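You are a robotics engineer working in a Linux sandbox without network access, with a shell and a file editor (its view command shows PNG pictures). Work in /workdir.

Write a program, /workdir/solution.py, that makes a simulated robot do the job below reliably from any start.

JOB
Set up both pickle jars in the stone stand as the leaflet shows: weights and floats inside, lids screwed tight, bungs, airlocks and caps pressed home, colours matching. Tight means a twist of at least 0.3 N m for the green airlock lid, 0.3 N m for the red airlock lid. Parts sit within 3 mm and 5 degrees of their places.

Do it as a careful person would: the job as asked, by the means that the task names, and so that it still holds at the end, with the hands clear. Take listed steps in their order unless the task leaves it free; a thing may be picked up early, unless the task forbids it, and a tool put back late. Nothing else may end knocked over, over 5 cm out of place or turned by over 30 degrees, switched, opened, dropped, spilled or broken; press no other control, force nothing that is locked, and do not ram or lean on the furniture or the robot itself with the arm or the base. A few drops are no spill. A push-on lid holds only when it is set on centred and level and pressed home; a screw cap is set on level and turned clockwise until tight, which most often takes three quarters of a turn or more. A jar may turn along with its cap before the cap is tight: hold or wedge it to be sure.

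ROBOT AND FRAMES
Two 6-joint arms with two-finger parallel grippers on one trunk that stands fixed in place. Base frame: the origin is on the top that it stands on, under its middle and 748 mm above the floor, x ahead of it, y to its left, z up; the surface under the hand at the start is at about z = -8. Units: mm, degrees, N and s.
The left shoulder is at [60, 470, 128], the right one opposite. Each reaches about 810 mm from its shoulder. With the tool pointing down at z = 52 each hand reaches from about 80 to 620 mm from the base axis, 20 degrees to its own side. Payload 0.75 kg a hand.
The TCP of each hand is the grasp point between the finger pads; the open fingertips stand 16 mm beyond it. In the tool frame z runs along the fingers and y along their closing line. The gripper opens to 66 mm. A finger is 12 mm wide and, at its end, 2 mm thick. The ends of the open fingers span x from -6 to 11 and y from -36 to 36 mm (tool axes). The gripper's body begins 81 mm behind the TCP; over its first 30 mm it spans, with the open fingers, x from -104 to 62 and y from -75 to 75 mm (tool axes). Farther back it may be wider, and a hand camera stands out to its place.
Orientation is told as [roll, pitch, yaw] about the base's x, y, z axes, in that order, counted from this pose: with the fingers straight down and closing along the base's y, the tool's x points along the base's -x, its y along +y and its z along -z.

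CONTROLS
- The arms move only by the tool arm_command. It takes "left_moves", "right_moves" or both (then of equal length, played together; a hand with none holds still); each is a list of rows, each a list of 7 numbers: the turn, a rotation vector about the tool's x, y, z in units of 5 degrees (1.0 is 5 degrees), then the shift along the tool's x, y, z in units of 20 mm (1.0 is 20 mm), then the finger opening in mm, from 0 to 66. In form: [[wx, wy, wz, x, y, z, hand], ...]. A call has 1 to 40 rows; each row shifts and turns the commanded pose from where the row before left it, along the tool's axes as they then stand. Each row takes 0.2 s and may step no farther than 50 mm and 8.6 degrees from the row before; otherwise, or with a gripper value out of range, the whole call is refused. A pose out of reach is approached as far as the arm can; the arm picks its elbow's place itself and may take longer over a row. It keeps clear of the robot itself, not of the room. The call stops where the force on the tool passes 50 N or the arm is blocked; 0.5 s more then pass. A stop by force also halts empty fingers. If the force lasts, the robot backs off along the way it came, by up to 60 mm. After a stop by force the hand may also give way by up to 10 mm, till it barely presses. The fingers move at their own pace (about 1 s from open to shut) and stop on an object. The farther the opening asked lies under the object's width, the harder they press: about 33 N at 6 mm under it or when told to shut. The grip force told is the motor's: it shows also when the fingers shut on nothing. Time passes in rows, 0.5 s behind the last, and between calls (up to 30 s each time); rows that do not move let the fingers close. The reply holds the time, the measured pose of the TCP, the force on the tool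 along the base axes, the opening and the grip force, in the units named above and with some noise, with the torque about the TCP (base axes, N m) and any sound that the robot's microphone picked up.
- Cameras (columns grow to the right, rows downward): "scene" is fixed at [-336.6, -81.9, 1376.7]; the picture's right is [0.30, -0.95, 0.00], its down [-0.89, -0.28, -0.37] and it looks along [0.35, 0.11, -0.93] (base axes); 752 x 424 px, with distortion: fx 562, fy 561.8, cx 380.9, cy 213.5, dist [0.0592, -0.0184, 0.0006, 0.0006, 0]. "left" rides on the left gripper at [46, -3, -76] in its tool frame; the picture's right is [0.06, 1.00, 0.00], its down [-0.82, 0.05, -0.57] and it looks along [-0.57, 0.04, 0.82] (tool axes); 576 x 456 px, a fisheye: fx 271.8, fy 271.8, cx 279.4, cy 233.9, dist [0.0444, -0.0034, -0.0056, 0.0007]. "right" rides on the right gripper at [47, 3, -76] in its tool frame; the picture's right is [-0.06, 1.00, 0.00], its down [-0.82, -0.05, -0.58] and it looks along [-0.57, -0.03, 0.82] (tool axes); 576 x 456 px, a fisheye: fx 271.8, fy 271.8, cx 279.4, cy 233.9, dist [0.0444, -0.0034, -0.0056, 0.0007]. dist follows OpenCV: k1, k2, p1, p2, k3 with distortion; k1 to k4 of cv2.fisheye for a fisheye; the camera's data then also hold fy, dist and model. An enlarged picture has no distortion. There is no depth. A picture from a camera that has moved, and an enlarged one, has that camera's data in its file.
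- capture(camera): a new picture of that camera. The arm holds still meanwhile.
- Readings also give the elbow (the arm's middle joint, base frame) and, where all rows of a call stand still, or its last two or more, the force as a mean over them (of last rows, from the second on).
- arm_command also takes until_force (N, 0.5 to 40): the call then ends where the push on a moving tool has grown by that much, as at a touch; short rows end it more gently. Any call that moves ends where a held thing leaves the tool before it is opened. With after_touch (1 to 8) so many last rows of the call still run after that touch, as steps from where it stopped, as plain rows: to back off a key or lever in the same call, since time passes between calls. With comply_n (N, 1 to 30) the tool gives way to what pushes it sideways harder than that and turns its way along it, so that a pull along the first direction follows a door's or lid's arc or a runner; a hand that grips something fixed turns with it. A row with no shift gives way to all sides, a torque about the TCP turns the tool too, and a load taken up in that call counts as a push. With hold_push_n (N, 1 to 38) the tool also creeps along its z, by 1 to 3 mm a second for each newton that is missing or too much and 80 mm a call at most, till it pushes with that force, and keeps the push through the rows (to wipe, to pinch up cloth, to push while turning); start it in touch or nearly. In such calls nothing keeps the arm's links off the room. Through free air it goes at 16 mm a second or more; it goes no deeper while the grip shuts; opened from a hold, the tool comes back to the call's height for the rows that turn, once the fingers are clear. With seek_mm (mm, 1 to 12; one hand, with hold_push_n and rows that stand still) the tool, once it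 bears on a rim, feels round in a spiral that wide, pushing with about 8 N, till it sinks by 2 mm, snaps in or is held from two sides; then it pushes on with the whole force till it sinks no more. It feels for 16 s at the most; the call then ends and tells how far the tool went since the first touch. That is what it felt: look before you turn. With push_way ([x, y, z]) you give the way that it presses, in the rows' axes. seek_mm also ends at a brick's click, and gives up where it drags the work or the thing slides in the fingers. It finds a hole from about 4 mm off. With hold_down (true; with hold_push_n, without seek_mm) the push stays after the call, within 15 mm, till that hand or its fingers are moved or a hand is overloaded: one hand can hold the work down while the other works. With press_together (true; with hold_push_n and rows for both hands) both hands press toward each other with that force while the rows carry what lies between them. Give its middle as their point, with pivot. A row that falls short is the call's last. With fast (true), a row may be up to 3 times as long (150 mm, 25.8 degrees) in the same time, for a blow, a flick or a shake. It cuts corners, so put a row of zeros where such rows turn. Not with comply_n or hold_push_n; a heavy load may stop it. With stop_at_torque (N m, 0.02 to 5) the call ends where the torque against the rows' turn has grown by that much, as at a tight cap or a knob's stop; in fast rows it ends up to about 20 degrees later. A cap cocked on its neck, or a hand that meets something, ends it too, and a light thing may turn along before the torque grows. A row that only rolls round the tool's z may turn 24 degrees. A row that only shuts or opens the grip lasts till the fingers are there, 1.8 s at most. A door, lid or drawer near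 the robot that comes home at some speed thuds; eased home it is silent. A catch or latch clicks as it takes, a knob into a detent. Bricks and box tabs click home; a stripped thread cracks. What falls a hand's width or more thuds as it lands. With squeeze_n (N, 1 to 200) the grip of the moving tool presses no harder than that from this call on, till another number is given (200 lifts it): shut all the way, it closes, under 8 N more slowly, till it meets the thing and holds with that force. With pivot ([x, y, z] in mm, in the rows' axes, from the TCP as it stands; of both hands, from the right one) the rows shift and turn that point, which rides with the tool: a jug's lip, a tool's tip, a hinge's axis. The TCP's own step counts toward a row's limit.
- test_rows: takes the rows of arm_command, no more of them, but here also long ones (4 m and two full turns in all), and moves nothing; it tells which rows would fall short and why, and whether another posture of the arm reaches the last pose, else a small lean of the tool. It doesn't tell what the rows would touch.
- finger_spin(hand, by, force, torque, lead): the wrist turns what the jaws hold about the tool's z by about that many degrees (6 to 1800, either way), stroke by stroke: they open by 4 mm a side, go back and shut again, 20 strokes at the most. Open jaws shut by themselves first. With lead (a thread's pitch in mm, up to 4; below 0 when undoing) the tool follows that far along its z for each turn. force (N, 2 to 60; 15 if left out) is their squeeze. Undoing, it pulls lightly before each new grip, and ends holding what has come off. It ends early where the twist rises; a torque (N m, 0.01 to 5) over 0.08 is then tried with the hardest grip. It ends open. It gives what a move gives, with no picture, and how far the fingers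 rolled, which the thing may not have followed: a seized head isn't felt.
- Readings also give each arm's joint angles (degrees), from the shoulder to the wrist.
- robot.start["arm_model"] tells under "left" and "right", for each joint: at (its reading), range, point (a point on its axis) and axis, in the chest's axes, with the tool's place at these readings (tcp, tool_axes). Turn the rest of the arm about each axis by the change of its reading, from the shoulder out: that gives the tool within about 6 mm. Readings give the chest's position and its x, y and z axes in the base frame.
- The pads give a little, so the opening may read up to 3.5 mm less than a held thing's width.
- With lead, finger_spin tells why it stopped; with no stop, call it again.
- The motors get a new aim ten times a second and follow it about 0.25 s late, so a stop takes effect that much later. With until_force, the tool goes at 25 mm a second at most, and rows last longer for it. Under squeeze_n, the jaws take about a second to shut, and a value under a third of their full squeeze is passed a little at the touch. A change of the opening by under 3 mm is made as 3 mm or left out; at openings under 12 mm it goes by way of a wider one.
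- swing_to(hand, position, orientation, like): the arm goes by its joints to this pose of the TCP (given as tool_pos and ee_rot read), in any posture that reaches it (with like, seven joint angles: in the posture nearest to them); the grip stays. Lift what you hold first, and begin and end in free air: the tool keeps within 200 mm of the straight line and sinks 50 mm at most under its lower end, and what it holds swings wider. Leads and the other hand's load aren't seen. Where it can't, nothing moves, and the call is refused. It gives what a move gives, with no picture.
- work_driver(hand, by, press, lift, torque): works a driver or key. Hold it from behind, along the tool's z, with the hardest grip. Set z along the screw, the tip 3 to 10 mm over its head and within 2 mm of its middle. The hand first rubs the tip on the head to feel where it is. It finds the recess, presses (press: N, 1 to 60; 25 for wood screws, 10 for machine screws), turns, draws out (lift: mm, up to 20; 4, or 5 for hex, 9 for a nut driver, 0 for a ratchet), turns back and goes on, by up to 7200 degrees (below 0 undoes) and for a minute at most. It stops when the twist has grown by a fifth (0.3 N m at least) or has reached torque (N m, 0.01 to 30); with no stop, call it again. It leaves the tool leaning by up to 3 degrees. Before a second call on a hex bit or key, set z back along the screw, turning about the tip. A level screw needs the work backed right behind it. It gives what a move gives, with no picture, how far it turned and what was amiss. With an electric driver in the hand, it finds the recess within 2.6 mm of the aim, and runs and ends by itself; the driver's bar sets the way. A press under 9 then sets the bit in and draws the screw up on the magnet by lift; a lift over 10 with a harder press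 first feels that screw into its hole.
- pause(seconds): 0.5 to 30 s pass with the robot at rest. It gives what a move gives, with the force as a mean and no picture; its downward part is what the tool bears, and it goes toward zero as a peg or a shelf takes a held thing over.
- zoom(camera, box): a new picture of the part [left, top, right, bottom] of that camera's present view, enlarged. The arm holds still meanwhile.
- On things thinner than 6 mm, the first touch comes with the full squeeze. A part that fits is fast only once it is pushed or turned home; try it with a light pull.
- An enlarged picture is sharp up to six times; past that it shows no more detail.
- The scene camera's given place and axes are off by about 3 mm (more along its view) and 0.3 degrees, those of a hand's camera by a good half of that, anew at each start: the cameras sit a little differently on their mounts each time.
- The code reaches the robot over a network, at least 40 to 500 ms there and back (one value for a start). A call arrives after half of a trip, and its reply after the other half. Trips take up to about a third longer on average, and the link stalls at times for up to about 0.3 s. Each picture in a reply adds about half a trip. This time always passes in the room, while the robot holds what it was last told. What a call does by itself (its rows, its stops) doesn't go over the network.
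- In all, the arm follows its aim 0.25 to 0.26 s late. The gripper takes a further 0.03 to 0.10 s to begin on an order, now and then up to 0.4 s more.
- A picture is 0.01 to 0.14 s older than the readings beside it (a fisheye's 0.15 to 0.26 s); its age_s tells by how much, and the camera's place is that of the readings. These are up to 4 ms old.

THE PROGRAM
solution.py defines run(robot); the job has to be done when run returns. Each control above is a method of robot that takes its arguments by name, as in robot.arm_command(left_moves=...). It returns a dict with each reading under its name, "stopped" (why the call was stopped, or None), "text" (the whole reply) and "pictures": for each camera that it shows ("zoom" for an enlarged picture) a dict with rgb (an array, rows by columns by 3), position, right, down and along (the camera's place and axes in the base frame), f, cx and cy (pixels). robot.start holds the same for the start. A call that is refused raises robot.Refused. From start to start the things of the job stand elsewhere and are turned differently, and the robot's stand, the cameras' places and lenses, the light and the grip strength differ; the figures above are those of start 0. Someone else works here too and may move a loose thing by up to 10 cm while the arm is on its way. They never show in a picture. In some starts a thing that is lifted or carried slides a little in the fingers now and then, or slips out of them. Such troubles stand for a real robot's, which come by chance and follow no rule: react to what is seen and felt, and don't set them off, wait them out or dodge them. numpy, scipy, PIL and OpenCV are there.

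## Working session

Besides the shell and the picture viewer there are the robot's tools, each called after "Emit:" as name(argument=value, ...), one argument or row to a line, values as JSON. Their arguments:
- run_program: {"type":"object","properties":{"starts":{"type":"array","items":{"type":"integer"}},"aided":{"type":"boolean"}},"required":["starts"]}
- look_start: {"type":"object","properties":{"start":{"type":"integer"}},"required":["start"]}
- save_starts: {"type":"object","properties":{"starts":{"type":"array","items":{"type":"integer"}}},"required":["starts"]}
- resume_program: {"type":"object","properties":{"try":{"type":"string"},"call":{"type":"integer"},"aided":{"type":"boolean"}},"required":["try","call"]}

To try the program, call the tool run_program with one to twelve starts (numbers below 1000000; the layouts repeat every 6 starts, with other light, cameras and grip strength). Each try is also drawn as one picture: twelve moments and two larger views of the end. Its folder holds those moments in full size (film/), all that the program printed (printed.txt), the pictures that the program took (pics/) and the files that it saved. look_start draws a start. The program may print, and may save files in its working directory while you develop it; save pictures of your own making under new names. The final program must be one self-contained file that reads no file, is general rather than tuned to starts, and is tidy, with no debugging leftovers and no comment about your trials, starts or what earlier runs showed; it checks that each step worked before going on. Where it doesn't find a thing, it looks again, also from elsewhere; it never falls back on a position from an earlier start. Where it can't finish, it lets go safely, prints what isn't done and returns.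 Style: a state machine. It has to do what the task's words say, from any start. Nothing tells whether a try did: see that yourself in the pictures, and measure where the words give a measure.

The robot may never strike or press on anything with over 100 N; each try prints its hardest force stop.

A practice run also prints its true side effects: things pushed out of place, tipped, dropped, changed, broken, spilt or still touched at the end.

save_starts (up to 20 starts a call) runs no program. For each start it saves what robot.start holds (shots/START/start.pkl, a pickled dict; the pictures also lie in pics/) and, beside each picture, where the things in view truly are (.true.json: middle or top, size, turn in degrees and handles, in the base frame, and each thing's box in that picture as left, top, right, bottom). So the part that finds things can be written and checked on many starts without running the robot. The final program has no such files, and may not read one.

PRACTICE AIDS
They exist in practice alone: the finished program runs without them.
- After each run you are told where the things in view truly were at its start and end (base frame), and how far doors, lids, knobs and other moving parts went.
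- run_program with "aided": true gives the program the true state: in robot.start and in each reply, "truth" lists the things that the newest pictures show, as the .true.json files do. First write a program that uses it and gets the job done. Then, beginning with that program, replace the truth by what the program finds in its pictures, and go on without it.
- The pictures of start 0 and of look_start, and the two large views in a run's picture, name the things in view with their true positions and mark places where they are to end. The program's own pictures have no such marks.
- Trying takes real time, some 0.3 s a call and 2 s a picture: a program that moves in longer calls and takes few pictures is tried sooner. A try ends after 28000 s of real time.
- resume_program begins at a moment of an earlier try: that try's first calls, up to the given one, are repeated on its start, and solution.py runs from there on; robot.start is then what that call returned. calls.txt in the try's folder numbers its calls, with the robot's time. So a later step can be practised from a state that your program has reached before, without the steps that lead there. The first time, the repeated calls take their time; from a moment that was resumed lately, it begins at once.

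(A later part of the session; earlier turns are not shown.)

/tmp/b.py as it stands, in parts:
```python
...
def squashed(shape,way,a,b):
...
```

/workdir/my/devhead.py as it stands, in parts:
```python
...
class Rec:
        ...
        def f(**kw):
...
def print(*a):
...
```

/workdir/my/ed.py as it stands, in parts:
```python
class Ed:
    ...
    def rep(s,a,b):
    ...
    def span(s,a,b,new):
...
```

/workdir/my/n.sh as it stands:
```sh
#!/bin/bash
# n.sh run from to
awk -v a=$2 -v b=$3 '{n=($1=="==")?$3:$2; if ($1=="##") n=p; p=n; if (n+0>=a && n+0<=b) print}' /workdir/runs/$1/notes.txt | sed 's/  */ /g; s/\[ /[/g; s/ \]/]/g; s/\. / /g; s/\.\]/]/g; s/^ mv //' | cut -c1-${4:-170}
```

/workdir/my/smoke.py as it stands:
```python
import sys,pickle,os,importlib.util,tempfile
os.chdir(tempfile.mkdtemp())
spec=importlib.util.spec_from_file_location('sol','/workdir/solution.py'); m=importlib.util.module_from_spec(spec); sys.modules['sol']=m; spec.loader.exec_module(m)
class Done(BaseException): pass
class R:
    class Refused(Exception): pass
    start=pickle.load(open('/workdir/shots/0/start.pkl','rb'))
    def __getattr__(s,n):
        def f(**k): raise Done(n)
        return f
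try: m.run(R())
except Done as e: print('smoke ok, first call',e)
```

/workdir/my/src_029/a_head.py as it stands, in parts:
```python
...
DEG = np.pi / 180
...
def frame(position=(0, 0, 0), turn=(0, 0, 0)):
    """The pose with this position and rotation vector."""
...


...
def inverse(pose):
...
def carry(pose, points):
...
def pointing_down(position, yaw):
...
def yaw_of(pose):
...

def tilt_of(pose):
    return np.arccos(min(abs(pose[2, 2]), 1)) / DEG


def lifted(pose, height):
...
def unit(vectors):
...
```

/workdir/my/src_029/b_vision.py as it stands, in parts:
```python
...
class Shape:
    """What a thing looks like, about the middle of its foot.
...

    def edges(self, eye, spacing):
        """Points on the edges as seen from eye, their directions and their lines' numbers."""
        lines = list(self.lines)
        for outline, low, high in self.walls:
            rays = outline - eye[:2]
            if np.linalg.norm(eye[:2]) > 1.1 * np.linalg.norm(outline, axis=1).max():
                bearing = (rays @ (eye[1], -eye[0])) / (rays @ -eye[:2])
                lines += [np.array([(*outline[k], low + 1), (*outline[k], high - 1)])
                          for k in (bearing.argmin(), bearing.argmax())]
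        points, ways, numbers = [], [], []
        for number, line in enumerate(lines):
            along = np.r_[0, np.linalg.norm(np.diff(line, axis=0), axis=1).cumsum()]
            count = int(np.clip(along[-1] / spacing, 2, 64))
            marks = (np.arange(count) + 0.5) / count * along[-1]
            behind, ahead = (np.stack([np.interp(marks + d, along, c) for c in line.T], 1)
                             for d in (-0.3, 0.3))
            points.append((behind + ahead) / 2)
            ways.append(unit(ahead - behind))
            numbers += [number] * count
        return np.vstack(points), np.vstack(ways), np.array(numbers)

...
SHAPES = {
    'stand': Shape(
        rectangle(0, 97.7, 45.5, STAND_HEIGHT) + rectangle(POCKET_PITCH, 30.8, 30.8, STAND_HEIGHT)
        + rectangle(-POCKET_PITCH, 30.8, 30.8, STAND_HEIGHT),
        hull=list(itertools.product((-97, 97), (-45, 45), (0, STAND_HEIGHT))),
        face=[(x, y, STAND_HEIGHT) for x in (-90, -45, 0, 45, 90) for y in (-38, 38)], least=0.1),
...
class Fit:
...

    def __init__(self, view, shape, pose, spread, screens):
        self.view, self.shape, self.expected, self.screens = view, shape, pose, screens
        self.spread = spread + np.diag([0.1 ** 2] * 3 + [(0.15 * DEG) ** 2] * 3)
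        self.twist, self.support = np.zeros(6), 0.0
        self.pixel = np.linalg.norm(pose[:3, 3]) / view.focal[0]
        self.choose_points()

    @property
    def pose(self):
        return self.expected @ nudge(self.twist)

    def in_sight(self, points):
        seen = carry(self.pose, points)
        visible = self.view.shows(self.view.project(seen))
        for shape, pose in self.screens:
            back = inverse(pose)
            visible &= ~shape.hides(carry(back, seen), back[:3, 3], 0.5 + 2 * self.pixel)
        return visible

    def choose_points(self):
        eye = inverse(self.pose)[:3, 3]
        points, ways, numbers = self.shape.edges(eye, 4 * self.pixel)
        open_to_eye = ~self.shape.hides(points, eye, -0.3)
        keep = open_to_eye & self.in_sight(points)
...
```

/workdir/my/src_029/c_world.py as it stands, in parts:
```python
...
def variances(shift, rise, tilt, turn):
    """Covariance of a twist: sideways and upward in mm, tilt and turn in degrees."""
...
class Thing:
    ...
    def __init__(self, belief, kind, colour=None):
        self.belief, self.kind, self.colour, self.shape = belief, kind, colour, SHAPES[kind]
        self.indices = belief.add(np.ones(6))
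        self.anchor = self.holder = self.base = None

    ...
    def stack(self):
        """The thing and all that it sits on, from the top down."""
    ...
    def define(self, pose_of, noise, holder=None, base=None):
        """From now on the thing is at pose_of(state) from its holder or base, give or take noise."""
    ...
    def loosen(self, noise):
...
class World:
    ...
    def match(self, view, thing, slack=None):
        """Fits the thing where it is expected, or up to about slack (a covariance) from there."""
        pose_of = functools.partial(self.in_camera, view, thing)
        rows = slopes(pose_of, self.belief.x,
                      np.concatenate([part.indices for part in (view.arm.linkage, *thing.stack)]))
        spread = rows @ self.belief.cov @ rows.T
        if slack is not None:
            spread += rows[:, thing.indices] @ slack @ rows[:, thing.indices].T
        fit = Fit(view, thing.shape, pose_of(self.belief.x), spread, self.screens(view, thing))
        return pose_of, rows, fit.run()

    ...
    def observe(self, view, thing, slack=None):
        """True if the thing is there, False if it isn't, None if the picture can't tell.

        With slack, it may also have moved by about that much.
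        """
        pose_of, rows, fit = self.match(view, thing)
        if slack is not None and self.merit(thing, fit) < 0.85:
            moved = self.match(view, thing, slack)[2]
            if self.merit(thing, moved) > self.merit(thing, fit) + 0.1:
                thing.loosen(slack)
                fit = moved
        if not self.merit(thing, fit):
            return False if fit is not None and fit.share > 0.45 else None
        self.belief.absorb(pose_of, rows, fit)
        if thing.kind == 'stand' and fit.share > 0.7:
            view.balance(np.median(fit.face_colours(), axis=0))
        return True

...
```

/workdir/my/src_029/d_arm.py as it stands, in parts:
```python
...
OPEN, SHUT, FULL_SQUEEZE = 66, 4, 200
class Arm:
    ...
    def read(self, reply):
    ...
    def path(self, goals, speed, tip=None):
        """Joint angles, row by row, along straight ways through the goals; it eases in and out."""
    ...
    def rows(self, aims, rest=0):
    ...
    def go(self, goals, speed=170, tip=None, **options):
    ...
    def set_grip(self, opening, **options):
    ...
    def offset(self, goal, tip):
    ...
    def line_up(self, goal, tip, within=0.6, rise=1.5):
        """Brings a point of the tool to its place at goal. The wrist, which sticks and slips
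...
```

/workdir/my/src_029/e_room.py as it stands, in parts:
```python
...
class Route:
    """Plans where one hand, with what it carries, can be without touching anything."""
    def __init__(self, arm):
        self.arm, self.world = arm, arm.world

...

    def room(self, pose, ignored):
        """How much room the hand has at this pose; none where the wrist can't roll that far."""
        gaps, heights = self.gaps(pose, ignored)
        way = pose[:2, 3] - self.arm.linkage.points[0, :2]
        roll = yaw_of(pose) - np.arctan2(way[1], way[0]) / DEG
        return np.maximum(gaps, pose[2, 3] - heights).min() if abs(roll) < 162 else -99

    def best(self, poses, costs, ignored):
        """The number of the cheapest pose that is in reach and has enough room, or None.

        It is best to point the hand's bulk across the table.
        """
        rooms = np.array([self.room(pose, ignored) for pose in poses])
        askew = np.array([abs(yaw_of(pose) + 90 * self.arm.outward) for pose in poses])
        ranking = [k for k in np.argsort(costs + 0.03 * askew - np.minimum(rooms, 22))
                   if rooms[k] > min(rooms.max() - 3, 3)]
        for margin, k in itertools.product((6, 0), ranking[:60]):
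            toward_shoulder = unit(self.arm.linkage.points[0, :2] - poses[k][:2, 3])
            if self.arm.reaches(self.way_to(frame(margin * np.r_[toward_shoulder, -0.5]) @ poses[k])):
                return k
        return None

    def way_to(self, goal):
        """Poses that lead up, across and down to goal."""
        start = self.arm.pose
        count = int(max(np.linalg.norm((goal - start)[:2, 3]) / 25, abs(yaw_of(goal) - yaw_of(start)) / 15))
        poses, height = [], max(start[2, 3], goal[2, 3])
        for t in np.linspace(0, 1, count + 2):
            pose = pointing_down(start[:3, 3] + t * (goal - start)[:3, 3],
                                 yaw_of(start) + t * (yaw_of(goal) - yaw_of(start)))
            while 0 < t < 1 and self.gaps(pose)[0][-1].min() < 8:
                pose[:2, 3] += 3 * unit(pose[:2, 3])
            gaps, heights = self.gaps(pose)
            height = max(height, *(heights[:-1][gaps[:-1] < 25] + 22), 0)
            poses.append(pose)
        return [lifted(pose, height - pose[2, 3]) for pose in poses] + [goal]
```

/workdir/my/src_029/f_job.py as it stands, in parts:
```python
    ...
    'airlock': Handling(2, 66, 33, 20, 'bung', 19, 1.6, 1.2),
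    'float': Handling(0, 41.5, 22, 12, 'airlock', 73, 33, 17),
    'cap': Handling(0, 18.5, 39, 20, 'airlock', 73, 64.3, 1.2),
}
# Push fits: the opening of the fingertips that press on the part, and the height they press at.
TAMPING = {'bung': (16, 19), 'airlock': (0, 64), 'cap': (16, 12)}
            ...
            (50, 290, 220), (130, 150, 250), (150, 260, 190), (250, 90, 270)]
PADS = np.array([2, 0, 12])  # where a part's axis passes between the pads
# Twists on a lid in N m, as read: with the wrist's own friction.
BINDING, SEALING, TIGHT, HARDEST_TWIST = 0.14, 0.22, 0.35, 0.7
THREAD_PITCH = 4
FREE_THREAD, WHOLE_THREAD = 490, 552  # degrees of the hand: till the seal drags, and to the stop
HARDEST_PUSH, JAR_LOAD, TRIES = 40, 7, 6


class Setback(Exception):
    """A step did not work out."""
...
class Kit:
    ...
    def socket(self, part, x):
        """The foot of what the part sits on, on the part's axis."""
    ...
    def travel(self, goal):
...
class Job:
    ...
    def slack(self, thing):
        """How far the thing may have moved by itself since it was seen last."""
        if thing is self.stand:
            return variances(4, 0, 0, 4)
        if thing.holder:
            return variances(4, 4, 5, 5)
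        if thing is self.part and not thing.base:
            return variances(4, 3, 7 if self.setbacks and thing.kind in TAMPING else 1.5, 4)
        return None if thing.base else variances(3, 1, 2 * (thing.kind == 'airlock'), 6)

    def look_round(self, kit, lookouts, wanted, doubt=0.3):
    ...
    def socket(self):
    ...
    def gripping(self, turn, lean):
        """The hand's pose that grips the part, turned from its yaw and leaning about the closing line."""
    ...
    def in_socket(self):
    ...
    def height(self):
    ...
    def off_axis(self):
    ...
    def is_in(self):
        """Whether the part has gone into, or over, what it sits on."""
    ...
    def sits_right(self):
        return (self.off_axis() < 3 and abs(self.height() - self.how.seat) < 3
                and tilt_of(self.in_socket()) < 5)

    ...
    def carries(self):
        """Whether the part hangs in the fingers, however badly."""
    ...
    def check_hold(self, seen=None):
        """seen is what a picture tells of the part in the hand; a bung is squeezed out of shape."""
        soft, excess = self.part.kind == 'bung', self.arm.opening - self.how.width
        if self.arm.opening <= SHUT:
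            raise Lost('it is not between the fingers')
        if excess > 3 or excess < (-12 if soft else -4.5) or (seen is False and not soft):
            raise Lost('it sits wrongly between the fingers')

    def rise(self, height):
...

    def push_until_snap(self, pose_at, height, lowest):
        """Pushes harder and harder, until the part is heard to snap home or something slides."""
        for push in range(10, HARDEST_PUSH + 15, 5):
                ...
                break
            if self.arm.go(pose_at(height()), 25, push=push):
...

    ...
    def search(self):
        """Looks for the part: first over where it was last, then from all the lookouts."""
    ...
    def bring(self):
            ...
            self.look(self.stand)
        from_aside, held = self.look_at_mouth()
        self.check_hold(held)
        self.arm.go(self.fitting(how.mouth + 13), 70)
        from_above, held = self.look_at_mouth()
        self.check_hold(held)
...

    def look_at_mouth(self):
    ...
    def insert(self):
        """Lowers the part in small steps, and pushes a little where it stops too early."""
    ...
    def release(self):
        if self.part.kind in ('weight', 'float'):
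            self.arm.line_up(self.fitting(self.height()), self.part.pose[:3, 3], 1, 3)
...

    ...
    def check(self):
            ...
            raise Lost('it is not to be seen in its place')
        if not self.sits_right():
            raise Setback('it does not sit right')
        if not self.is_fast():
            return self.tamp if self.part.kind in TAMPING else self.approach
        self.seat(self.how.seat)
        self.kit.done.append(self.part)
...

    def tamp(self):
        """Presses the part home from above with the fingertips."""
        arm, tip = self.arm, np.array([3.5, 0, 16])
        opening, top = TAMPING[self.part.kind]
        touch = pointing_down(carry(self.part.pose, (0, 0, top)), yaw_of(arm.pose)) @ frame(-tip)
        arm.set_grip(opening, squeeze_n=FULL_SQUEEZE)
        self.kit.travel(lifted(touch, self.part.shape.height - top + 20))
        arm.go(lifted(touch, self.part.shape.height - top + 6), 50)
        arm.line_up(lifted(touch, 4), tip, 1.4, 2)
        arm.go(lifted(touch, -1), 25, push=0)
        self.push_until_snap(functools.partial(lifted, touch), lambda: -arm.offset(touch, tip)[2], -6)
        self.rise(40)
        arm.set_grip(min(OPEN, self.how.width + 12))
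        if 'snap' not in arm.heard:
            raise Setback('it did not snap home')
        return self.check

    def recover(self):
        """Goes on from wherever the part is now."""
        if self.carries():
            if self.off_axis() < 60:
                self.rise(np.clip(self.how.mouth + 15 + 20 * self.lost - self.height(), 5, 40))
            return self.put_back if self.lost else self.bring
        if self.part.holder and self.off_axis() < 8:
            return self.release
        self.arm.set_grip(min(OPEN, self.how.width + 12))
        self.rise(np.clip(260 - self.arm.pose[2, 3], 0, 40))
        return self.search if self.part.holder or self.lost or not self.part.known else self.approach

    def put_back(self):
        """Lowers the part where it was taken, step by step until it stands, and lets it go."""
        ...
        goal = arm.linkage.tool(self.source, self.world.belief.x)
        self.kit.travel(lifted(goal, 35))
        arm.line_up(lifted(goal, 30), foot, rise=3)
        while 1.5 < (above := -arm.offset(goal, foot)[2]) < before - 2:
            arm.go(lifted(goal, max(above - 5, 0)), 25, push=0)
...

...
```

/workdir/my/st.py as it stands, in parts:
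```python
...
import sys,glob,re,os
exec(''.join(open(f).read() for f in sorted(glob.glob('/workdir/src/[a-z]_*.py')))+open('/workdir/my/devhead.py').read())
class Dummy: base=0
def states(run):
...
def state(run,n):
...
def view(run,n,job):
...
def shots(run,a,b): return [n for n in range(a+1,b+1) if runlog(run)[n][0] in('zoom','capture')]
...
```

```bash
cd /workdir; cat > /tmp/d.py <<'E'
import sys,re,glob,numpy as np
np.set_printoptions(suppress=True,precision=1)
out=[]
for run in sorted(glob.glob('runs/02[3-9]_start*')+glob.glob('runs/03*_start*')):
    try: L=open(run+'/notes.txt').read().split('\n')
    except: continue
    for k,l in enumerate(L):
        if re.match(r'== call \d+ release \w+ float',l):
            pre=[x for x in L[:k] if 'sock' in x][-1]
            post=[]
            for x in L[k+1:]:
                if x.startswith('=='): break
                if 'sock' in x: pre=x
                elif ' mv ' in x: post.append(x)
            T=[np.array(re.search(r'op \S+ \[(.*?)\]',x)[1].split(),float) for x in [pre]+post]
            pl=[x for x in L[k:k+14] if x.startswith('## placed')]
            o=np.array(re.search(r'\[(.*?)\]',pl[0])[1].split(),float) if pl else np.array([3,0,0.])
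            s=np.array(re.search(r'sock \[(.*?)\]',pre)[1].split(),float)
            out.append((np.hypot(*o[:2]),run[5:],s,re.search(r'tilt (\S+)',pre)[1],T[0][4],(T[1]-T[0])[[0,1,4]],(T[2]-T[1])[:2]))
out.sort(key=lambda r:-r[0])
print(len(out),np.array([o[0] for o in out]))
for o in out[:10]: print(f'{o[0]:.1f}',*o[1:])
E
python3 /tmp/d.py; cat my/off.py | head -20; python3 my/off.py runs/026_start* runs/030_start* | cut -c1-150
```

```text
70 [3.  1.9 1.7 1.6 1.6 1.6 1.5 1.5 1.5 1.5 1.4 1.4 1.4 1.4 1.3 1.2 1.2 1.1
 1.1 1.1 1.1 1.1 1.1 1.1 1.1 1.  1.  0.9 0.9 0.8 0.8 0.8 0.8 0.8 0.8 0.8
 0.7 0.7 0.7 0.7 0.7 0.6 0.6 0.6 0.6 0.5 0.5 0.5 0.5 0.5 0.5 0.5 0.4 0.4
 0.4 0.4 0.4 0.4 0.4 0.4 0.4 0.4 0.3 0.3 0.3 0.3 0.2 0.1 0.1 0. ]
3.0 030_start59 [ 0.5 -0.5 48.4] 0.3 0.0 [-2.  0.  1.] [5. 0.]
1.9 030_start56 [ 0.4 -0.1 48.1] 0.3 0.0 [ 0. -1.  0.] [0. 0.]
1.7 025_start26 [-0.3  0.4 49. ] 0.2 1.0 [ 0.  1. -1.] [0. 0.]
1.6 029_start45 [-1.   0.1 49.5] 0.2 1.0 [ 0. -1. -1.] [0. 0.]
1.6 030_start58 [-0.4  0.2 48.4] 0.1 0.0 [-1.  0.  0.] [0. 0.]
1.6 026_start40 [ 0.6  0.9 48.4] 0.2 1.0 [0. 0. 0.] [0. 0.]
1.5 026_start47 [-0.6 -0.  49.3] 0.2 0.0 [-1.  0.  0.] [0. 0.]
1.5 030_start50 [-0.8  0.3 49.3] 0.0 1.0 [ 0.  0. -1.] [0. 0.]
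1.5 026_start41 [-0.   0.8 49. ] 0.3 0.0 [0. 0. 0.] [0. 0.]
1.5 029_start47 [-0.5  0.7 49.5] 0.1 0.0 [0. 0. 0.] [0. 0.]
# true offsets of weights and floats from the jar axis, averaged over all readings after placing
import sys,pickle,numpy as np
np.set_printoptions(precision=1,suppress=True)
A={}
for run in sys.argv[1:]:
    try: L=pickle.load(open(run+'/log.pkl','rb'))
    except Exception: continue
    O={}
    for _,_,r in L:
        T=[t for t in r.get('truth') or [] if 'size' in t]
        for t in T:
            k=t['name'].split()[-1]
            if k in('weight','float'):
                for j in T:
                    if j['name'].split()[-1]==('jar' if k=='weight' else 'airlock'):
                        d=np.subtract(t['centre'],j['centre'])
                        if np.linalg.norm(d[:2])<6 and abs(d[2]-(49 if k=='weight' else 13.5))<1.1: O.setdefault((k,j['name'][0]),[]).append(d[:2])
    print(run[5:],' '.join(f'{k[0][0]}{k[1]} {v[0]}>{v[-1]}' for k,v in O.items()).replace('. ',' ').replace('.]',']').replace('[ ','['))
    for k,v in O.items(): A.setdefault(k,[]).append(np.mean(np.unique(v,axis=0),0))
for k,v in A.items(): print(k,len(v),np.mean(v,0),np.std(v,0).round(2),np.linalg.norm(v,axis=1).max())
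026_start37 wg [0 0]>[0 -1] wr [0 1]>[0 1] fg [0 -1]>[0 -1] fr [0 -1]>[0 -1]
026_start38 wr [1 1]>[-1  0]
026_start39 wg [1 -1]>[-1  0] wr [1 0]>[0 -1] fg [0 -1]>[0 -1] fr [0 0]>[0 0]
026_start40 wg [1 -1]>[2 -1] wr [-1  1]>[-1  1] fg [0 1]>[1 1] fr [-1  0]>[-1  1]
026_start41 wg [0 0]>[0 0] wr [0 -1]>[1 -1] fg [0 1]>[0 2] fr [1 0]>[1 0]
026_start42 wg [0 0]>[0 1] wr [0 1]>[0 0] fg [-1  0]>[0 0] fr [0 0]>[0 0]
026_start43 wg [-1  0]>[-1 -1] wr [1 0]>[-1  0] fg [-1  0]>[-1  0] fr [1 0]>[1 0]
026_start44 wg [-1 -1]>[0 0] wr [0 0]>[0 0] fg [0 1]>[-1  1] fr [0 0]>[0 0]
026_start45 wg [0 1]>[-1  0] wr [0 1]>[1 1] fg [-1  0]>[-1  0] fr [0 0]>[0 1]
026_start46 wg [0 1]>[0 -1] wr [1 -1]>[0 0] fg [0 0]>[0 1] fr [0 0]>[0 0]
026_start47 wg [0 0]>[1 0] wr [-1  1]>[-1  3] fg [-1  0]>[-1  0] fr [-2  0]>[-2  0]
026_start48 wg [-1  1]>[-1  1] wr [0 2]>[1 2] fg [-1 -1]>[-1  0] fr [0 0]>[0 0]
030_start49 wg [0 0]>[0 -1] wr [0 1]>[1 1] fg [0 -1]>[0 0] fr [0 -1]>[0 -1]
030_start50 wg [0 0]>[-1 -1] wr [0 1]>[2 -1] fg [0 0]>[0 0] fr [0 0]>[1 -1]
030_start51 wg [0 0]>[1 0] wr [1 0]>[1 -1] fg [0 0]>[0 0] fr [0 0]>[0 0]
030_start52 wg [1 1]>[1 0] wr [1 0]>[1 0] fg [0 1]>[0 1] fr [0 1]>[0 0]
030_start53 wg [1 1]>[1 -1] wr [0 0]>[1 0] fg [1 1]>[1 1] fr [-1  0]>[-1 -1]
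030_start54 wg [0 0]>[0 1] wr [0 1]>[0 0] fg [-1  0]>[-1  0] fr [0 -1]>[0 -1]
030_start55 wr [0 1]>[-1  0] fr [0 0]>[0 0]
030_start56 wg [0 0]>[-1  1] wr [0 0]>[-1 -1] fg [-1  0]>[-1  0] fr [1 -1]>[0 -1]
030_start57 wg [1 -1]>[0 -1] wr [0 -1]>[0 0] fg [0 0]>[0 0] fr [0 -1]>[0 -1]
030_start58 wg [0 0]>[0 0] wr [-1  1]>[-1  0] fg [-2  0]>[-2  0] fr [-1 -1]>[-1 -1]
030_start59 wg [0 -1]>[-1  2] wr [0 0]>[0 1] fg [1 -1]>[3 0]
030_start60 wr [1 1]>[-1  0] fr [0 -1]>[0 -1]
('weight', 'g') 21 [-0.  -0.1] [0.6 0.5] 1.4142135623730951
('weight', 'r') 24 [0.1 0.4] [0.5 0.6] 2.0615528128088303
('float', 'g') 21 [-0.1  0.1] [0.8 0.8] 2.42670329642684
('float', 'r') 22 [-0.  -0.2] [0.5 0.5] 1.5
```

```bash
cd /workdir; my/n.sh 030_start54 122 140 170; my/n.sh 030_start57 33 56 130; grep -h -i "side eff\|dropped" runs/030_start54/printed.txt runs/030_start57/printed.txt | cut -c1-300; ls runs/030_start54 | grep -v "^state\|^v[0-9]"
```

```text
122 r 3 [254 -298.3 34.4] yaw 142 F [3 2 4] T -0.02 op 24.7 [264 -298 15 -94 0] 
123 r 2 [255 -297.8 32.2] yaw 142 F [-5 -4 0] T 0.00 op 24.7 [264 -298 15 -94 0] 
124 r 0 [255 -297.8 32.2] yaw 142 F [-4 -4 2] T -0.01 op 12.8 [265 -297 15 -94 0] 
125 r 4 [254.8 -297.9 67.7] yaw 142 F [1 -1 -7] T 0.02 op 12.8 [265 -298 51 -94 0] 
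 look 126 weight:T 0.91/0.65 s0.2
== call 126 bring red weight t 195.0
128 r 17 [255.1 -297.3 182.9] yaw 142 F [1 1 2] T 0.01 op 0.0 [268 -250 15 -90 0] stopped in row 6 (right hand): the held thing left the tool; the comma
== call 128 recover red weight t 197.5
129 r 0 [255 -297.4 182.9] yaw 142 F [-2 -2 -1] T 0.06 op 25.0 [268 -250 15 -90 0] 
130 r 4 [254.8 -297.8 225.5] yaw 142 F [-1 -0 -6] T -0.03 op 25.0 [268 -250 15 -90 0] 
== call 130 search red weight t 200.4
132 r 13 [251.2 -279.2 247.5] yaw 90 F [-3 -5 -5] T 0.01 op 65.7 [268 -250 15 -90 0] 
134 r 7 [150.4 -260.5 189.4] yaw 90 F [2 0 2] T -0.02 op 65.7 [268 -250 15 -90 0] 
== call 135 approach red weight t 208.2
137 r 8 [259.8 -248.3 93.8] yaw 90 F [1 2 4] T -0.02 op 25.2 [268 -250 15 -90 0] 
 look 138 weight:T 0.82/1.00 s2.3
139 r 3 [258.9 -247.8 53.8] yaw 96 F [1 0 5] T -0.01 op 25.2 [268 -250 15 -90 0] 
 look 140 weight:T 0.79/0.93 s0.5
== call 140 pick red weight t 213.3
33 l 2 [263.4 217 94.6] yaw -85 F [1 -2 4] T -0.01 op 66.0 [262 217 70 -86 0] 
34 l 0 [263.2 217 93.8] yaw -85 F [1 0 9] T -0.03 op 57.8 [263 217 70 -86 0] 
35 l 4 [265.3 215.2 130.9] yaw -85 F [-0 -0 0] T 0.00 op 49.8 [264 217 73 -85 1] stopped in row 6 (left hand): the held thing left
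 look 36 jar:F 0.29/0.92 s3.3 c1.0
== call 36 recover green jar t 68.9
== call 36 put_back green jar t 68.9
38 l 1 [264.7 216.3 130.3] yaw -85 F [1 -0 -0] T 0.02 op 49.8 [263 219 71 -85 1] 
39 l 2 [264 215.6 129.9] yaw -85 F [1 -1 20] T 0.06 op 49.8 [262 218 71 -85 1] 
40 l 2 [263.5 215.8 129.4] yaw -85 F [-1 1 26] T -0.02 op 49.8 [262 218 70 -85 0] 
41 l 2 [263.5 215.7 129.4] yaw -85 F [-4 2 21] T -0.03 op 49.8 [262 218 70 -85 0] 
42 l 2 [263.5 215.9 129.3] yaw -85 F [-6 4 23] T -0.08 op 49.8 [262 218 70 -85 0] 
43 l 2 [265.7 214.4 129.3] yaw -85 F [-10 11 14] T -0.05 op 49.8 [264 217 70 -85 0] 
44 l 2 [265.8 214.4 129.2] yaw -85 F [-1 -3 27] T -0.05 op 49.8 [264 217 70 -85 0] 
45 l 2 [265.8 214.6 127.8] yaw -85 F [-2 -4 26] T -0.04 op 49.8 [264 217 70 -85 0] 
46 l 2 [265.7 214.7 127.3] yaw -85 F [4 -7 32] T -0.04 op 49.8 [264 217 70 -85 0] 
47 l 0 [265.1 217 123.1] yaw -85 F [1 -4 24] T 0.00 op 65.8 [269 217 72 -86 4] 
48 l 8 [264.1 217.4 194.2] yaw -85 F [-2 -1 -5] T -0.01 op 65.8 [267 215 70 -80 0] 
== call 48 approach green jar t 86.4
50 l 3 [266.2 216.5 227.9] yaw -85 F [0 -1 -3] T -0.01 op 65.8 [267 215 70 -80 0] 
 look 51 jar:F 0.32/1.00 s1.9 c1.0
== call 51 recover green jar t 88.2
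52 l 0 [266.1 216.6 227.6] yaw -85 F [-0 -1 -4] T 0.01 op 65.8 [267 215 70 -80 0] 
53 l 4 [268.4 212.8 248.1] yaw -85 F [-5 6 -6] T 0.03 op 65.8 [267 215 70 -80 0] 
== call 53 search green jar t 91.5
54 l 4 [249 281.1 241.7] yaw -89 F [5 -6 3] T 0.01 op 65.8 [267 215 70 -80 0] 
56 l 6 [215 163.4 267.4] yaw -90 F [-3 8 -7] T -0.02 op 65.8 [267 215 70 -80 0] 
calls.txt
film
film.png
log.pkl
notes.txt
pics
printed.txt
solution.py
```

```bash
cd /workdir; cat my/ed.py; cat > /tmp/e.py <<'E'
import sys; sys.path.insert(0,'/workdir/my')
from ed import Ed
e=Ed('a_head.py')
e.rep('''def tilt_of(pose):''','''def wrapped(angle):
    return (angle + 180) % 360 - 180


def tilt_of(pose):''')
e=Ed('e_room.py')
e.rep('''    def room(self, pose, ignored):''','''    def roll(self, pose):
        """How far the wrist is rolled from its middle at this pose."""
        x, y = pose[:2, 3] - self.shoulder
        return wrapped(yaw_of(pose) - np.arctan2(y, x) / DEG)

    def room(self, pose, ignored):''')
e.rep('''        way = pose[:2, 3] - self.arm.linkage.points[0, :2]
        roll = yaw_of(pose) - np.arctan2(way[1], way[0]) / DEG
''','')
e.rep("if abs(roll) < 162","if abs(self.roll(pose)) < 162")
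e.rep("self.arm, self.world = arm, arm.world","self.arm, self.world, self.shoulder = arm, arm.world, arm.linkage.points[0, :2]")
e.rep("unit(self.arm.linkage.points[0, :2] - poses","unit(self.shoulder - poses")
e.rep("abs(yaw_of(pose) + 90 * self.arm.outward)","abs(wrapped(yaw_of(pose) + 90 * self.arm.outward))")
e.rep('''        count = int(max(np.linalg.norm((goal - start)[:2, 3]) / 25, abs(yaw_of(goal) - yaw_of(start)) / 15))
''','''        shift, rolled = (goal - start)[:3, 3], self.roll(goal) - self.roll(start)
        turn = rolled + wrapped(yaw_of(goal) - yaw_of(start) - rolled)
        count = int(max(np.linalg.norm(shift[:2]) / 25, abs(turn) / 15))
''')
e.rep('''            pose = pointing_down(start[:3, 3] + t * (goal - start)[:3, 3],
                                 yaw_of(start) + t * (yaw_of(goal) - yaw_of(start)))
''','''            pose = pointing_down(start[:3, 3] + t * shift, yaw_of(start) + t * turn)
''')
e=Ed('b_vision.py')
e.rep('''    def edges(self, eye, spacing):''','''    def squashed(self, way, share):
        """The shape when it is narrower by this share along way, and bulges across it."""
        stretch = np.eye(3) + share * (np.diag([0.5, 0.5, 0]) - 1.5 * np.outer(way, way))
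        return Shape([line @ stretch for line in self.lines], tubes=self.tubes, face=self.face)

    def edges(self, eye, spacing):''')
e=Ed('c_world.py')
e.rep("self.belief, self.kind, self.colour, self.shape = belief, kind, colour, SHAPES[kind]","self.belief, self.kind, self.colour = belief, kind, colour")
e.rep('''    @property
    def looks(self):''','''    @property
    def shape(self):
        """A bung is of rubber, and gives between the fingers."""
        if self.kind == 'bung' and self.holder:
            return SHAPES['bung'].squashed(self.pose[1, :3], max(23.8 - self.holder.opening, 0) / 30)
        return SHAPES[self.kind]

    @property
    def looks(self):''')
e.rep('''            spread += rows[:, thing.indices] @ slack @ rows[:, thing.indices].T''','''            loose = rows[:, thing.stack[-1].indices]
            spread += loose @ slack @ loose.T''')
e.rep("thing.loosen(slack)","thing.stack[-1].loosen(slack)")
e.rep("With slack, it may also have moved by about that much.","With slack, it may also have moved by about that much, along with all that it sits on.")
e=Ed('f_job.py')
e.rep('''        if thing is self.stand:
            return variances(4, 0, 0, 4)
        if thing.holder:
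            return variances(4, 4, 5, 5)
        if thing is self.part and not thing.base:
            return variances(4, 3, 7 if self.setbacks and thing.kind in TAMPING else 1.5, 4)
        return None if thing.base else variances(3, 1, 2 * (thing.kind == 'airlock'), 6)
''','''        if self.stand in thing.stack:
            return variances(4, 0, 0, 4)
        if thing.holder:
            closing_line, pads = thing.pose[1, :3], carry(inverse(thing.pose), PADS)
            swing = 8 * DEG * np.r_[np.cross(pads, closing_line), closing_line]
            return variances(2.5, 4, 1.5, 3) + np.outer(swing, swing)
        if thing is self.part:
            return variances(4, 3, 7 if self.setbacks and thing.kind in TAMPING else 1.5, 4)
        return variances(3, 1, 2 * (thing.kind == 'airlock'), 6)
''')
E
python3 /tmp/e.py
cat > /tmp/c.py <<'E'
exec(open('/workdir/my/st.py').read())
R=[]
for run in sorted(os.listdir('runs')):
    if run[:3] not in('025','026','030'): continue
    S=states(run); txt=open(f'runs/{run}/notes.txt').read().split('\n')
    for k,(n,st,part) in enumerate(S):
        if st=='pick' and part.endswith('bung') and S[k+1][1]=='bring':
            job=state(run,n); arm,part=job.arm,job.part; P=inverse(job.gripping(*job.grasp))@part.pose
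            part.define(lambda x:P,variances(1.2,1.2,1.5,1.5),arm)
            for m in shots(run,n,S[k+3][0]):
                l=[x for x in txt if x.startswith(f'  look {m} ')]
                if l and 'bung' in l[0]:
                    mv=[x for x in txt if x.startswith('    mv') and int(x.split()[1])<m][-1]
                    tt=float(re.search(r'op \S+ \[(.*?)\]',mv)[1].split()[-1])
                    v=view(run,m,job); r=job.world.observe(v,part,job.slack(part)); f=job.world.match(v,part)[2]
                    R.append((int(run[9:]),m,arm.opening,bool(r),f.support,tt,tilt_of(part.place)))
R=np.array(R); e=R[:,6]-R[:,5]; print(len(R),R[:,3].mean(),np.percentile(R[:,4],[0,5,50]),e.mean(),e.std())
print(R[(abs(e)>2.5)|(R[:,3]==0)|(R[:,5]>6)|(R[:,4]<.7)])
E
python3 /tmp/c.py
```

```text
class Ed:
    def __init__(s,f): s.f='/workdir/src/'+f; s.s=open(s.f).read()
    def rep(s,a,b):
        assert s.s.count(a)==1,(s.s.count(a),a); s.s=s.s.replace(a,b); s.save()
    def span(s,a,b,new):
        i=s.s.index(a); j=s.s.index(b,i); s.s=s.s[:i]+new+s.s[j:]; s.save()
    def save(s): open(s.f,'w').write(s.s)
193 0.9948186528497409 [0.33 0.75 0.89] 0.8219371717236493 1.097506585720629
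[[ 30.   283.    21.2    1.     0.91   0.     2.52]
 [ 34.   288.    21.     1.     0.92   0.     2.57]
 [ 34.   290.    22.7    0.     0.33   1.     2.96]
 [ 34.   320.    20.4    1.     0.92   0.     2.7 ]
 [ 34.   322.    23.5    1.     0.96   9.     9.87]
 [ 35.   319.    18.6    1.     0.9    0.     3.32]
 [ 35.   321.    23.2    1.     0.83   0.     2.66]
 [ 40.   287.    23.2    1.     0.77   0.     2.96]
 [ 40.   294.    23.6    1.     0.7    0.     2.14]
 [ 40.   316.    18.     1.     0.93   0.     3.34]
 [ 40.   318.    23.2    1.     0.79   0.     3.53]
 [ 47.   334.    23.2    1.     0.67   1.     2.01]
 [ 51.   307.    22.6    1.     0.92   7.     7.16]
 [ 51.   309.    23.3    1.     0.75   7.     9.08]
 [ 52.   272.    22.7    1.     0.9    8.     7.5 ]
 [ 52.   274.    22.7    1.     0.89   8.     7.41]
 [ 52.   278.    23.8    1.     0.84   7.     7.18]
 [ 52.   313.    22.     1.     0.59   1.     1.5 ]
 [ 52.   319.    23.1    1.     0.79   1.     3.75]
 [ 53.   342.    18.3    1.     0.83   1.     4.3 ]
 [ 53.   346.    18.3    1.     0.88   0.     2.83]
 [ 55.   507.    22.4    1.     0.92   8.     7.23]
 [ 55.   509.    22.4    1.     0.84   9.     7.77]
 [ 55.   519.    24.3    1.     0.95   9.     9.05]
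 [ 56.   287.    23.8    1.     0.76   0.     2.96]
 [ 58.   308.    23.     1.     0.6    1.     0.79]
 [ 59.   272.    21.5    1.     0.92  10.    10.67]
 [ 59.   274.    21.2    1.     0.76   9.    10.38]
 [ 59.   281.    23.8    1.     0.92   9.     8.86]
 [ 59.   326.    21.     1.     0.89  15.    17.24]
 [ 59.   328.    21.     1.     0.79  15.    17.55]
 [ 59.   334.    23.5    1.     0.78  17.    18.65]]
```

```bash
cd /workdir; cat > /tmp/e.py <<'E'
import sys; sys.path.insert(0,'/workdir/my')
from ed import Ed
e=Ed('f_job.py')
e.rep("'airlock', 73, 33, 17)","'airlock', 73, 33, 19)")
e.rep('''        """seen is what a picture tells of the part in the hand; a bung is squeezed out of shape."""
        soft, excess = self.part.kind == 'bung', self.arm.opening - self.how.width
''','''        """seen is what a picture tells of the part in the hand."""
        give = 12 if self.part.kind == 'bung' else 4.5
''')
e.rep("if excess > 3 or excess < (-12 if soft else -4.5) or (seen is False and not soft):","if seen is False or not -give < self.arm.opening - self.how.width < 3:")
e.rep('''        self.look_at_mouth()
        if not self.is_in():
            raise Setback('it did not go in')
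''','''        _, held = self.look_at_mouth()
        if not self.is_in() or (held is False and self.setbacks < 2):
            self.rise(max(how.mouth + 10 - self.height(), 0))
            raise Setback('it did not go in')
''')
e.rep('''        if not self.sits_right():
            raise Setback('it does not sit right')
''','''        if not self.sits_right():
            if self.part.kind == 'float' and self.is_in():
                self.draw_to_middle()
            raise Setback('it does not sit right')
''')
e.span("    def tamp(self):","    def put_back(self):",'''    def tamp(self):
        """Presses the part home from above with the fingertips."""
        arm, touch = self.arm, self.touch(*TAMPING[self.part.kind])
        self.push_until_snap(functools.partial(lifted, touch), lambda: -arm.offset(touch, TIPS)[2], -6)
        self.lift_off()
        if 'snap' not in arm.heard:
            raise Setback('it did not snap home')
        return self.check

    def centre(self):
        """Draws a float that lies against the airlock's wall to the middle, by its top."""
        touch = self.touch(0, self.part.shape.height)
        self.arm.go(touch, 25, TIPS, push=2)
        self.arm.go(frame((self.socket() - self.part.pose)[:3, 3] * (1, 1, 0)) @ self.arm.pose, 8, TIPS, push=2)
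        self.lift_off()
        return self.check

    def recover(self):
        """Goes on from wherever the part is now."""
        if self.carries():
            return self.put_back if self.lost else self.bring
        if self.part.holder and self.off_axis() < 8:
            return self.release
        self.arm.set_grip(min(OPEN, self.how.width + 12))
        self.rise(np.clip(260 - self.arm.pose[2, 3], 0, 40))
        if self.part.holder or self.lost or not self.part.known:
            return self.search
        return self.centre if self.part.kind == 'float' and self.is_in() else self.approach

''')
e.rep('''            if self.part.kind == 'float' and self.is_in():
                self.draw_to_middle()
''','')
e.rep('''    def push_until_snap(self''','''    def touch(self, opening, top):
        """Sets the fingertips on the part, this high over its foot. Returns the hand's pose for that."""
        arm, clear = self.arm, self.part.shape.height - top
        pose = pointing_down(carry(self.part.pose, (0, 0, top)), yaw_of(arm.pose)) @ frame(-TIPS)
        arm.set_grip(opening, squeeze_n=FULL_SQUEEZE)
        self.kit.travel(lifted(pose, clear + 20))
        arm.go(lifted(pose, clear + 6), 50)
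        arm.line_up(lifted(pose, 4), TIPS, 1.4, 2)
        arm.go(lifted(pose, -1), 25, push=0)
        return pose

    def lift_off(self):
        self.rise(40)
        self.arm.set_grip(min(OPEN, self.how.width + 12))

    def push_until_snap(self''')
e.rep('''where a part's axis passes between the pads
''','''where a part's axis passes between the pads
TIPS = np.array([3.5, 0, 16])  # the middle of the fingers' ends
''')
e.rep('''        self.kit.travel(lifted(goal, 35))
        arm.line_up(lifted(goal, 30), foot, rise=3)
''','''        if np.linalg.norm(arm.offset(goal, foot)[:2]) > 8:
            self.rise(SLIP)
            self.kit.travel(lifted(goal, SLIP + 20))
            arm.line_up(lifted(goal, SLIP + 15), foot, rise=3)
''')
e.rep('''HARDEST_PUSH, JAR_LOAD, TRIES = 40, 7, 6
''','''HARDEST_PUSH, JAR_LOAD, TRIES = 40, 7, 6
SLIP = 35  # how far a part may have slid down between the fingers
''')
E
python3 /tmp/e.py; my/build.sh my/full.py; python3 my/smoke.py; rm -rf __pycache__
cat > my/resume.txt <<'E'
RESUME='/workdir/runs/030_start59/state_534.pkl'
STOP=lambda job,name: name=='next_part'
E
```

```text
smoke ok, first call arm_command
```

Emit:
resume_program(
  try="030_start59",
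  call=534,
  aided=true,
)

```text
start 59: the program ran to its end; ended at 921 s after 3 calls; force stops 0; side effects: none; picture: runs/031_start59/film.png
truly, at the start (base frame, mm): jar stand middle [130.0, -1.0, 11.0], turned -101.0 degrees; green tomato jar middle [227.0, 190.0, 70.0], turned -89.0 degrees; pickle weight middle [231.0, 300.0, 17.0], turned -89.0 degrees; airlock float middle [37.0, 245.0, 21.0], turned -89.0 degrees; red pepper jar middle [210.0, -191.0, 70.0], turned -100.0 degrees; pickle weight middle [197.0, -300.0, 17.0], turned -100.0 degrees; airlock float middle [13.0, -216.0, 21.0], turned -100.0 degrees; green airlock lid middle [133.0, 188.0, 15.0], turned -89.0 degrees; green bung middle [53.0, 182.0, 15.0], turned -89.0 degrees; green airlock middle [141.0, 304.0, 43.0], turned -89.0 degrees; green airlock cap middle [51.0, 308.0, 10.0], turned -89.0 degrees; red airlock lid middle [116.0, -175.0, 15.0], turned -100.0 degrees; red bung middle [38.0, -157.0, 15.0], turned -100.0 degrees; red airlock middle [107.0, -290.0, 43.0], turned -100.0 degrees; red airlock cap middle [17.0, -281.0, 10.0], turned -100.0 degrees; pickling leaflet middle [432.0, -45.0, 127.0], turned -94.0 degrees
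truly, at the end (base frame, mm): jar stand middle [130.0, -2.0, 11.0], turned -101.0 degrees; green tomato jar middle [141.0, 50.0, 72.0], turned -102.0 degrees; pickle weight middle [142.0, 50.0, 121.0], turned -126.0 degrees; airlock float middle [144.0, 49.0, 191.0], turned -120.0 degrees; red pepper jar middle [120.0, -53.0, 72.0], turned -104.0 degrees; pickle weight middle [120.0, -52.0, 121.0], turned -149.0 degrees; airlock float middle [13.0, -218.0, 21.0], turned -99.0 degrees; green airlock lid middle [141.0, 50.0, 135.0], turned -30.0 degrees; green bung middle [141.0, 50.0, 149.0], turned -124.0 degrees; green airlock middle [141.0, 50.0, 177.0], turned -86.0 degrees; green airlock cap middle [51.0, 309.0, 10.0], turned -89.0 degrees; red airlock lid middle [120.0, -53.0, 135.0], turned -108.0 degrees; red bung middle [120.0, -53.0, 153.0], turned -132.0 degrees; red airlock middle [107.0, -291.0, 43.0], turned -99.0 degrees; red airlock cap middle [18.0, -282.0, 10.0], turned -99.0 degrees; pepper board middle [112.0, -231.0, 9.0], turned -99.0 degrees
ed = (goal - start)[:3, 3], self.roll(goal) - self.roll(start)
                                           ~~~~~~~~~^^^^^^
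  File "solution.py", line 1030, in roll
    x, y = pose[:2, 3] - self.shoulder
                         ^^^^^^^^^^^^^
AttributeError: 'Route' object has no attribute 'shoulder'
```

```bash
cd /workdir; cat >> my/resume.txt <<'E'
Route.shoulder=property(lambda s:s.arm.linkage.points[0,:2])
E
```

```text
(no output)
```

Emit:
resume_program(
  try="030_start59",
  call=534,
  aided=true,
)

```text
start 59: the program ran to its end; ended at 937 s after 14 calls; force stops 0; side effects: none; picture: runs/032_start59/film.png
truly, at the start (base frame, mm): jar stand middle [130.0, -1.0, 11.0], turned -101.0 degrees; green tomato jar middle [227.0, 190.0, 70.0], turned -89.0 degrees; pickle weight middle [231.0, 300.0, 17.0], turned -89.0 degrees; airlock float middle [37.0, 245.0, 21.0], turned -89.0 degrees; red pepper jar middle [210.0, -191.0, 70.0], turned -100.0 degrees; pickle weight middle [197.0, -300.0, 17.0], turned -100.0 degrees; airlock float middle [13.0, -216.0, 21.0], turned -100.0 degrees; green airlock lid middle [133.0, 188.0, 15.0], turned -89.0 degrees; green bung middle [53.0, 182.0, 15.0], turned -89.0 degrees; green airlock middle [141.0, 304.0, 43.0], turned -89.0 degrees; green airlock cap middle [51.0, 308.0, 10.0], turned -89.0 degrees; red airlock lid middle [116.0, -175.0, 15.0], turned -100.0 degrees; red bung middle [38.0, -157.0, 15.0], turned -100.0 degrees; red airlock middle [107.0, -290.0, 43.0], turned -100.0 degrees; red airlock cap middle [17.0, -281.0, 10.0], turned -100.0 degrees; pickling leaflet middle [432.0, -45.0, 127.0], turned -94.0 degrees
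truly, at the end (base frame, mm): jar stand middle [130.0, -2.0, 11.0], turned -101.0 degrees; green tomato jar middle [141.0, 50.0, 72.0], turned -102.0 degrees; pickle weight middle [142.0, 50.0, 121.0], turned -126.0 degrees; airlock float middle [143.0, 49.0, 191.0], turned -121.0 degrees; red pepper jar middle [120.0, -53.0, 72.0], turned -104.0 degrees; pickle weight middle [120.0, -52.0, 121.0], turned -149.0 degrees; airlock float middle [13.0, -218.0, 21.0], turned -99.0 degrees; green airlock lid middle [141.0, 50.0, 135.0], turned -30.0 degrees; green bung middle [141.0, 50.0, 149.0], turned -124.0 degrees; green airlock middle [141.0, 50.0, 177.0], turned -86.0 degrees; green airlock cap middle [51.0, 309.0, 10.0], turned -89.0 degrees; red airlock lid middle [120.0, -53.0, 135.0], turned -108.0 degrees; red bung middle [120.0, -53.0, 153.0], turned -132.0 degrees; red airlock middle [107.0, -291.0, 43.0], turned -99.0 degrees; red airlock cap middle [18.0, -282.0, 10.0], turned -99.0 degrees; pepper board middle [112.0, -231.0, 9.0], turned -99.0 degrees
```

```bash
cd /workdir; my/n.sh 032_start59 534 600 140 | head -50
```

```text
== call 534 recover green float t 917.2
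535 l 0 [141.2 21.8 272.7] yaw -92 F [-2 14 -9] T 0.00 op 33.5 [144 49 191 -120 0] 
536 l 1 [141.2 21.8 272.7] yaw -92 F [-2 14 -9] T -0.02 op 33.5 [144 49 191 -120 0] 
== call 536 centre green float t 919.5
537 l 0 [141.3 21.4 273.1] yaw -92 F [-3 14 -8] T 0.00 op 0.0 [144 49 191 -120 0] 
538 l 3 [146.3 49 244.8] yaw -92 F [1 -12 6] T 0.02 op 0.0 [144 49 191 -120 0] 
539 l 3 [144.6 48.8 233.3] yaw -92 F [3 -11 5] T 0.03 op 0.0 [144 49 191 -120 0] 
540 l 2 [143.6 47 226.1] yaw -92 F [1 -2 3] T 0.01 op 0.0 [144 49 191 -120 0] 
541 l 2 [144.9 47.8 227.6] yaw -92 F [1 -5 -1] T -0.01 op 0.0 [144 49 191 -120 0] 
542 l 2 [143.7 48.6 224.4] yaw -92 F [2 -12 4] T -0.03 op 0.0 [144 49 191 -120 0] 
543 l 1 [143.8 48.2 224.4] yaw -92 F [0 -2 -1] T 0.03 op 0.0 [144 49 191 -120 0] 
544 l 3 [143.2 48.5 224.4] yaw -92 F [3 -9 4] T -0.01 op 0.0 [143 49 191 -120 0] 
545 l 4 [141.1 47.4 262.9] yaw -93 F [-2 10 -6] T 0.01 op 0.0 [143 49 191 -121 0] 
546 l 0 [141.1 47.4 262.9] yaw -93 F [1 -4 3] T 0.00 op 34.0 [143 49 191 -121 0] 
== call 546 check green float t 936.0
 look 547 stand:T 0.95/0.31 s1.5
 look 548 float:T 0.99/0.61 s1.9
== call 548 next_part green float t 936.0
```

```bash
cd /workdir; cat > /tmp/e.py <<'E'
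import sys; sys.path.insert(0,'/workdir/my')
from ed import Ed
e=Ed('f_job.py')
e.rep('''        self.arm.go(frame((self.socket() - self.part.pose)[:3, 3] * (1, 1, 0)) @ self.arm.pose, 8, TIPS, push=2)
''','''        x, y = (self.socket() - self.part.pose)[:2, 3]
        self.arm.line_up(frame((x, y, 0)) @ self.arm.pose, TIPS, 1, 3)
''')
e.rep('''        return (self.off_axis() < 3 and abs(self.height() - self.how.seat) < 3
                and tilt_of(self.in_socket()) < 5)''','''        return (self.off_axis() < (2.4 if self.part.kind in LOOSE else 3)
                and abs(self.height() - self.how.seat) < 3 and tilt_of(self.in_socket()) < 5)''')
e.rep("if self.part.kind in ('weight', 'float'):","if self.part.kind in LOOSE:")
e.rep("# Push fits: the opening","LOOSE = ('weight', 'float')  # nothing centres these\n# Push fits: the opening")
E
python3 /tmp/e.py; rm my/resume.txt; my/build.sh my/full.py; python3 my/smoke.py; rm -rf __pycache__; rm -rf my/src_033; cp -r src my/src_033
```

```text
smoke ok, first call arm_command
```

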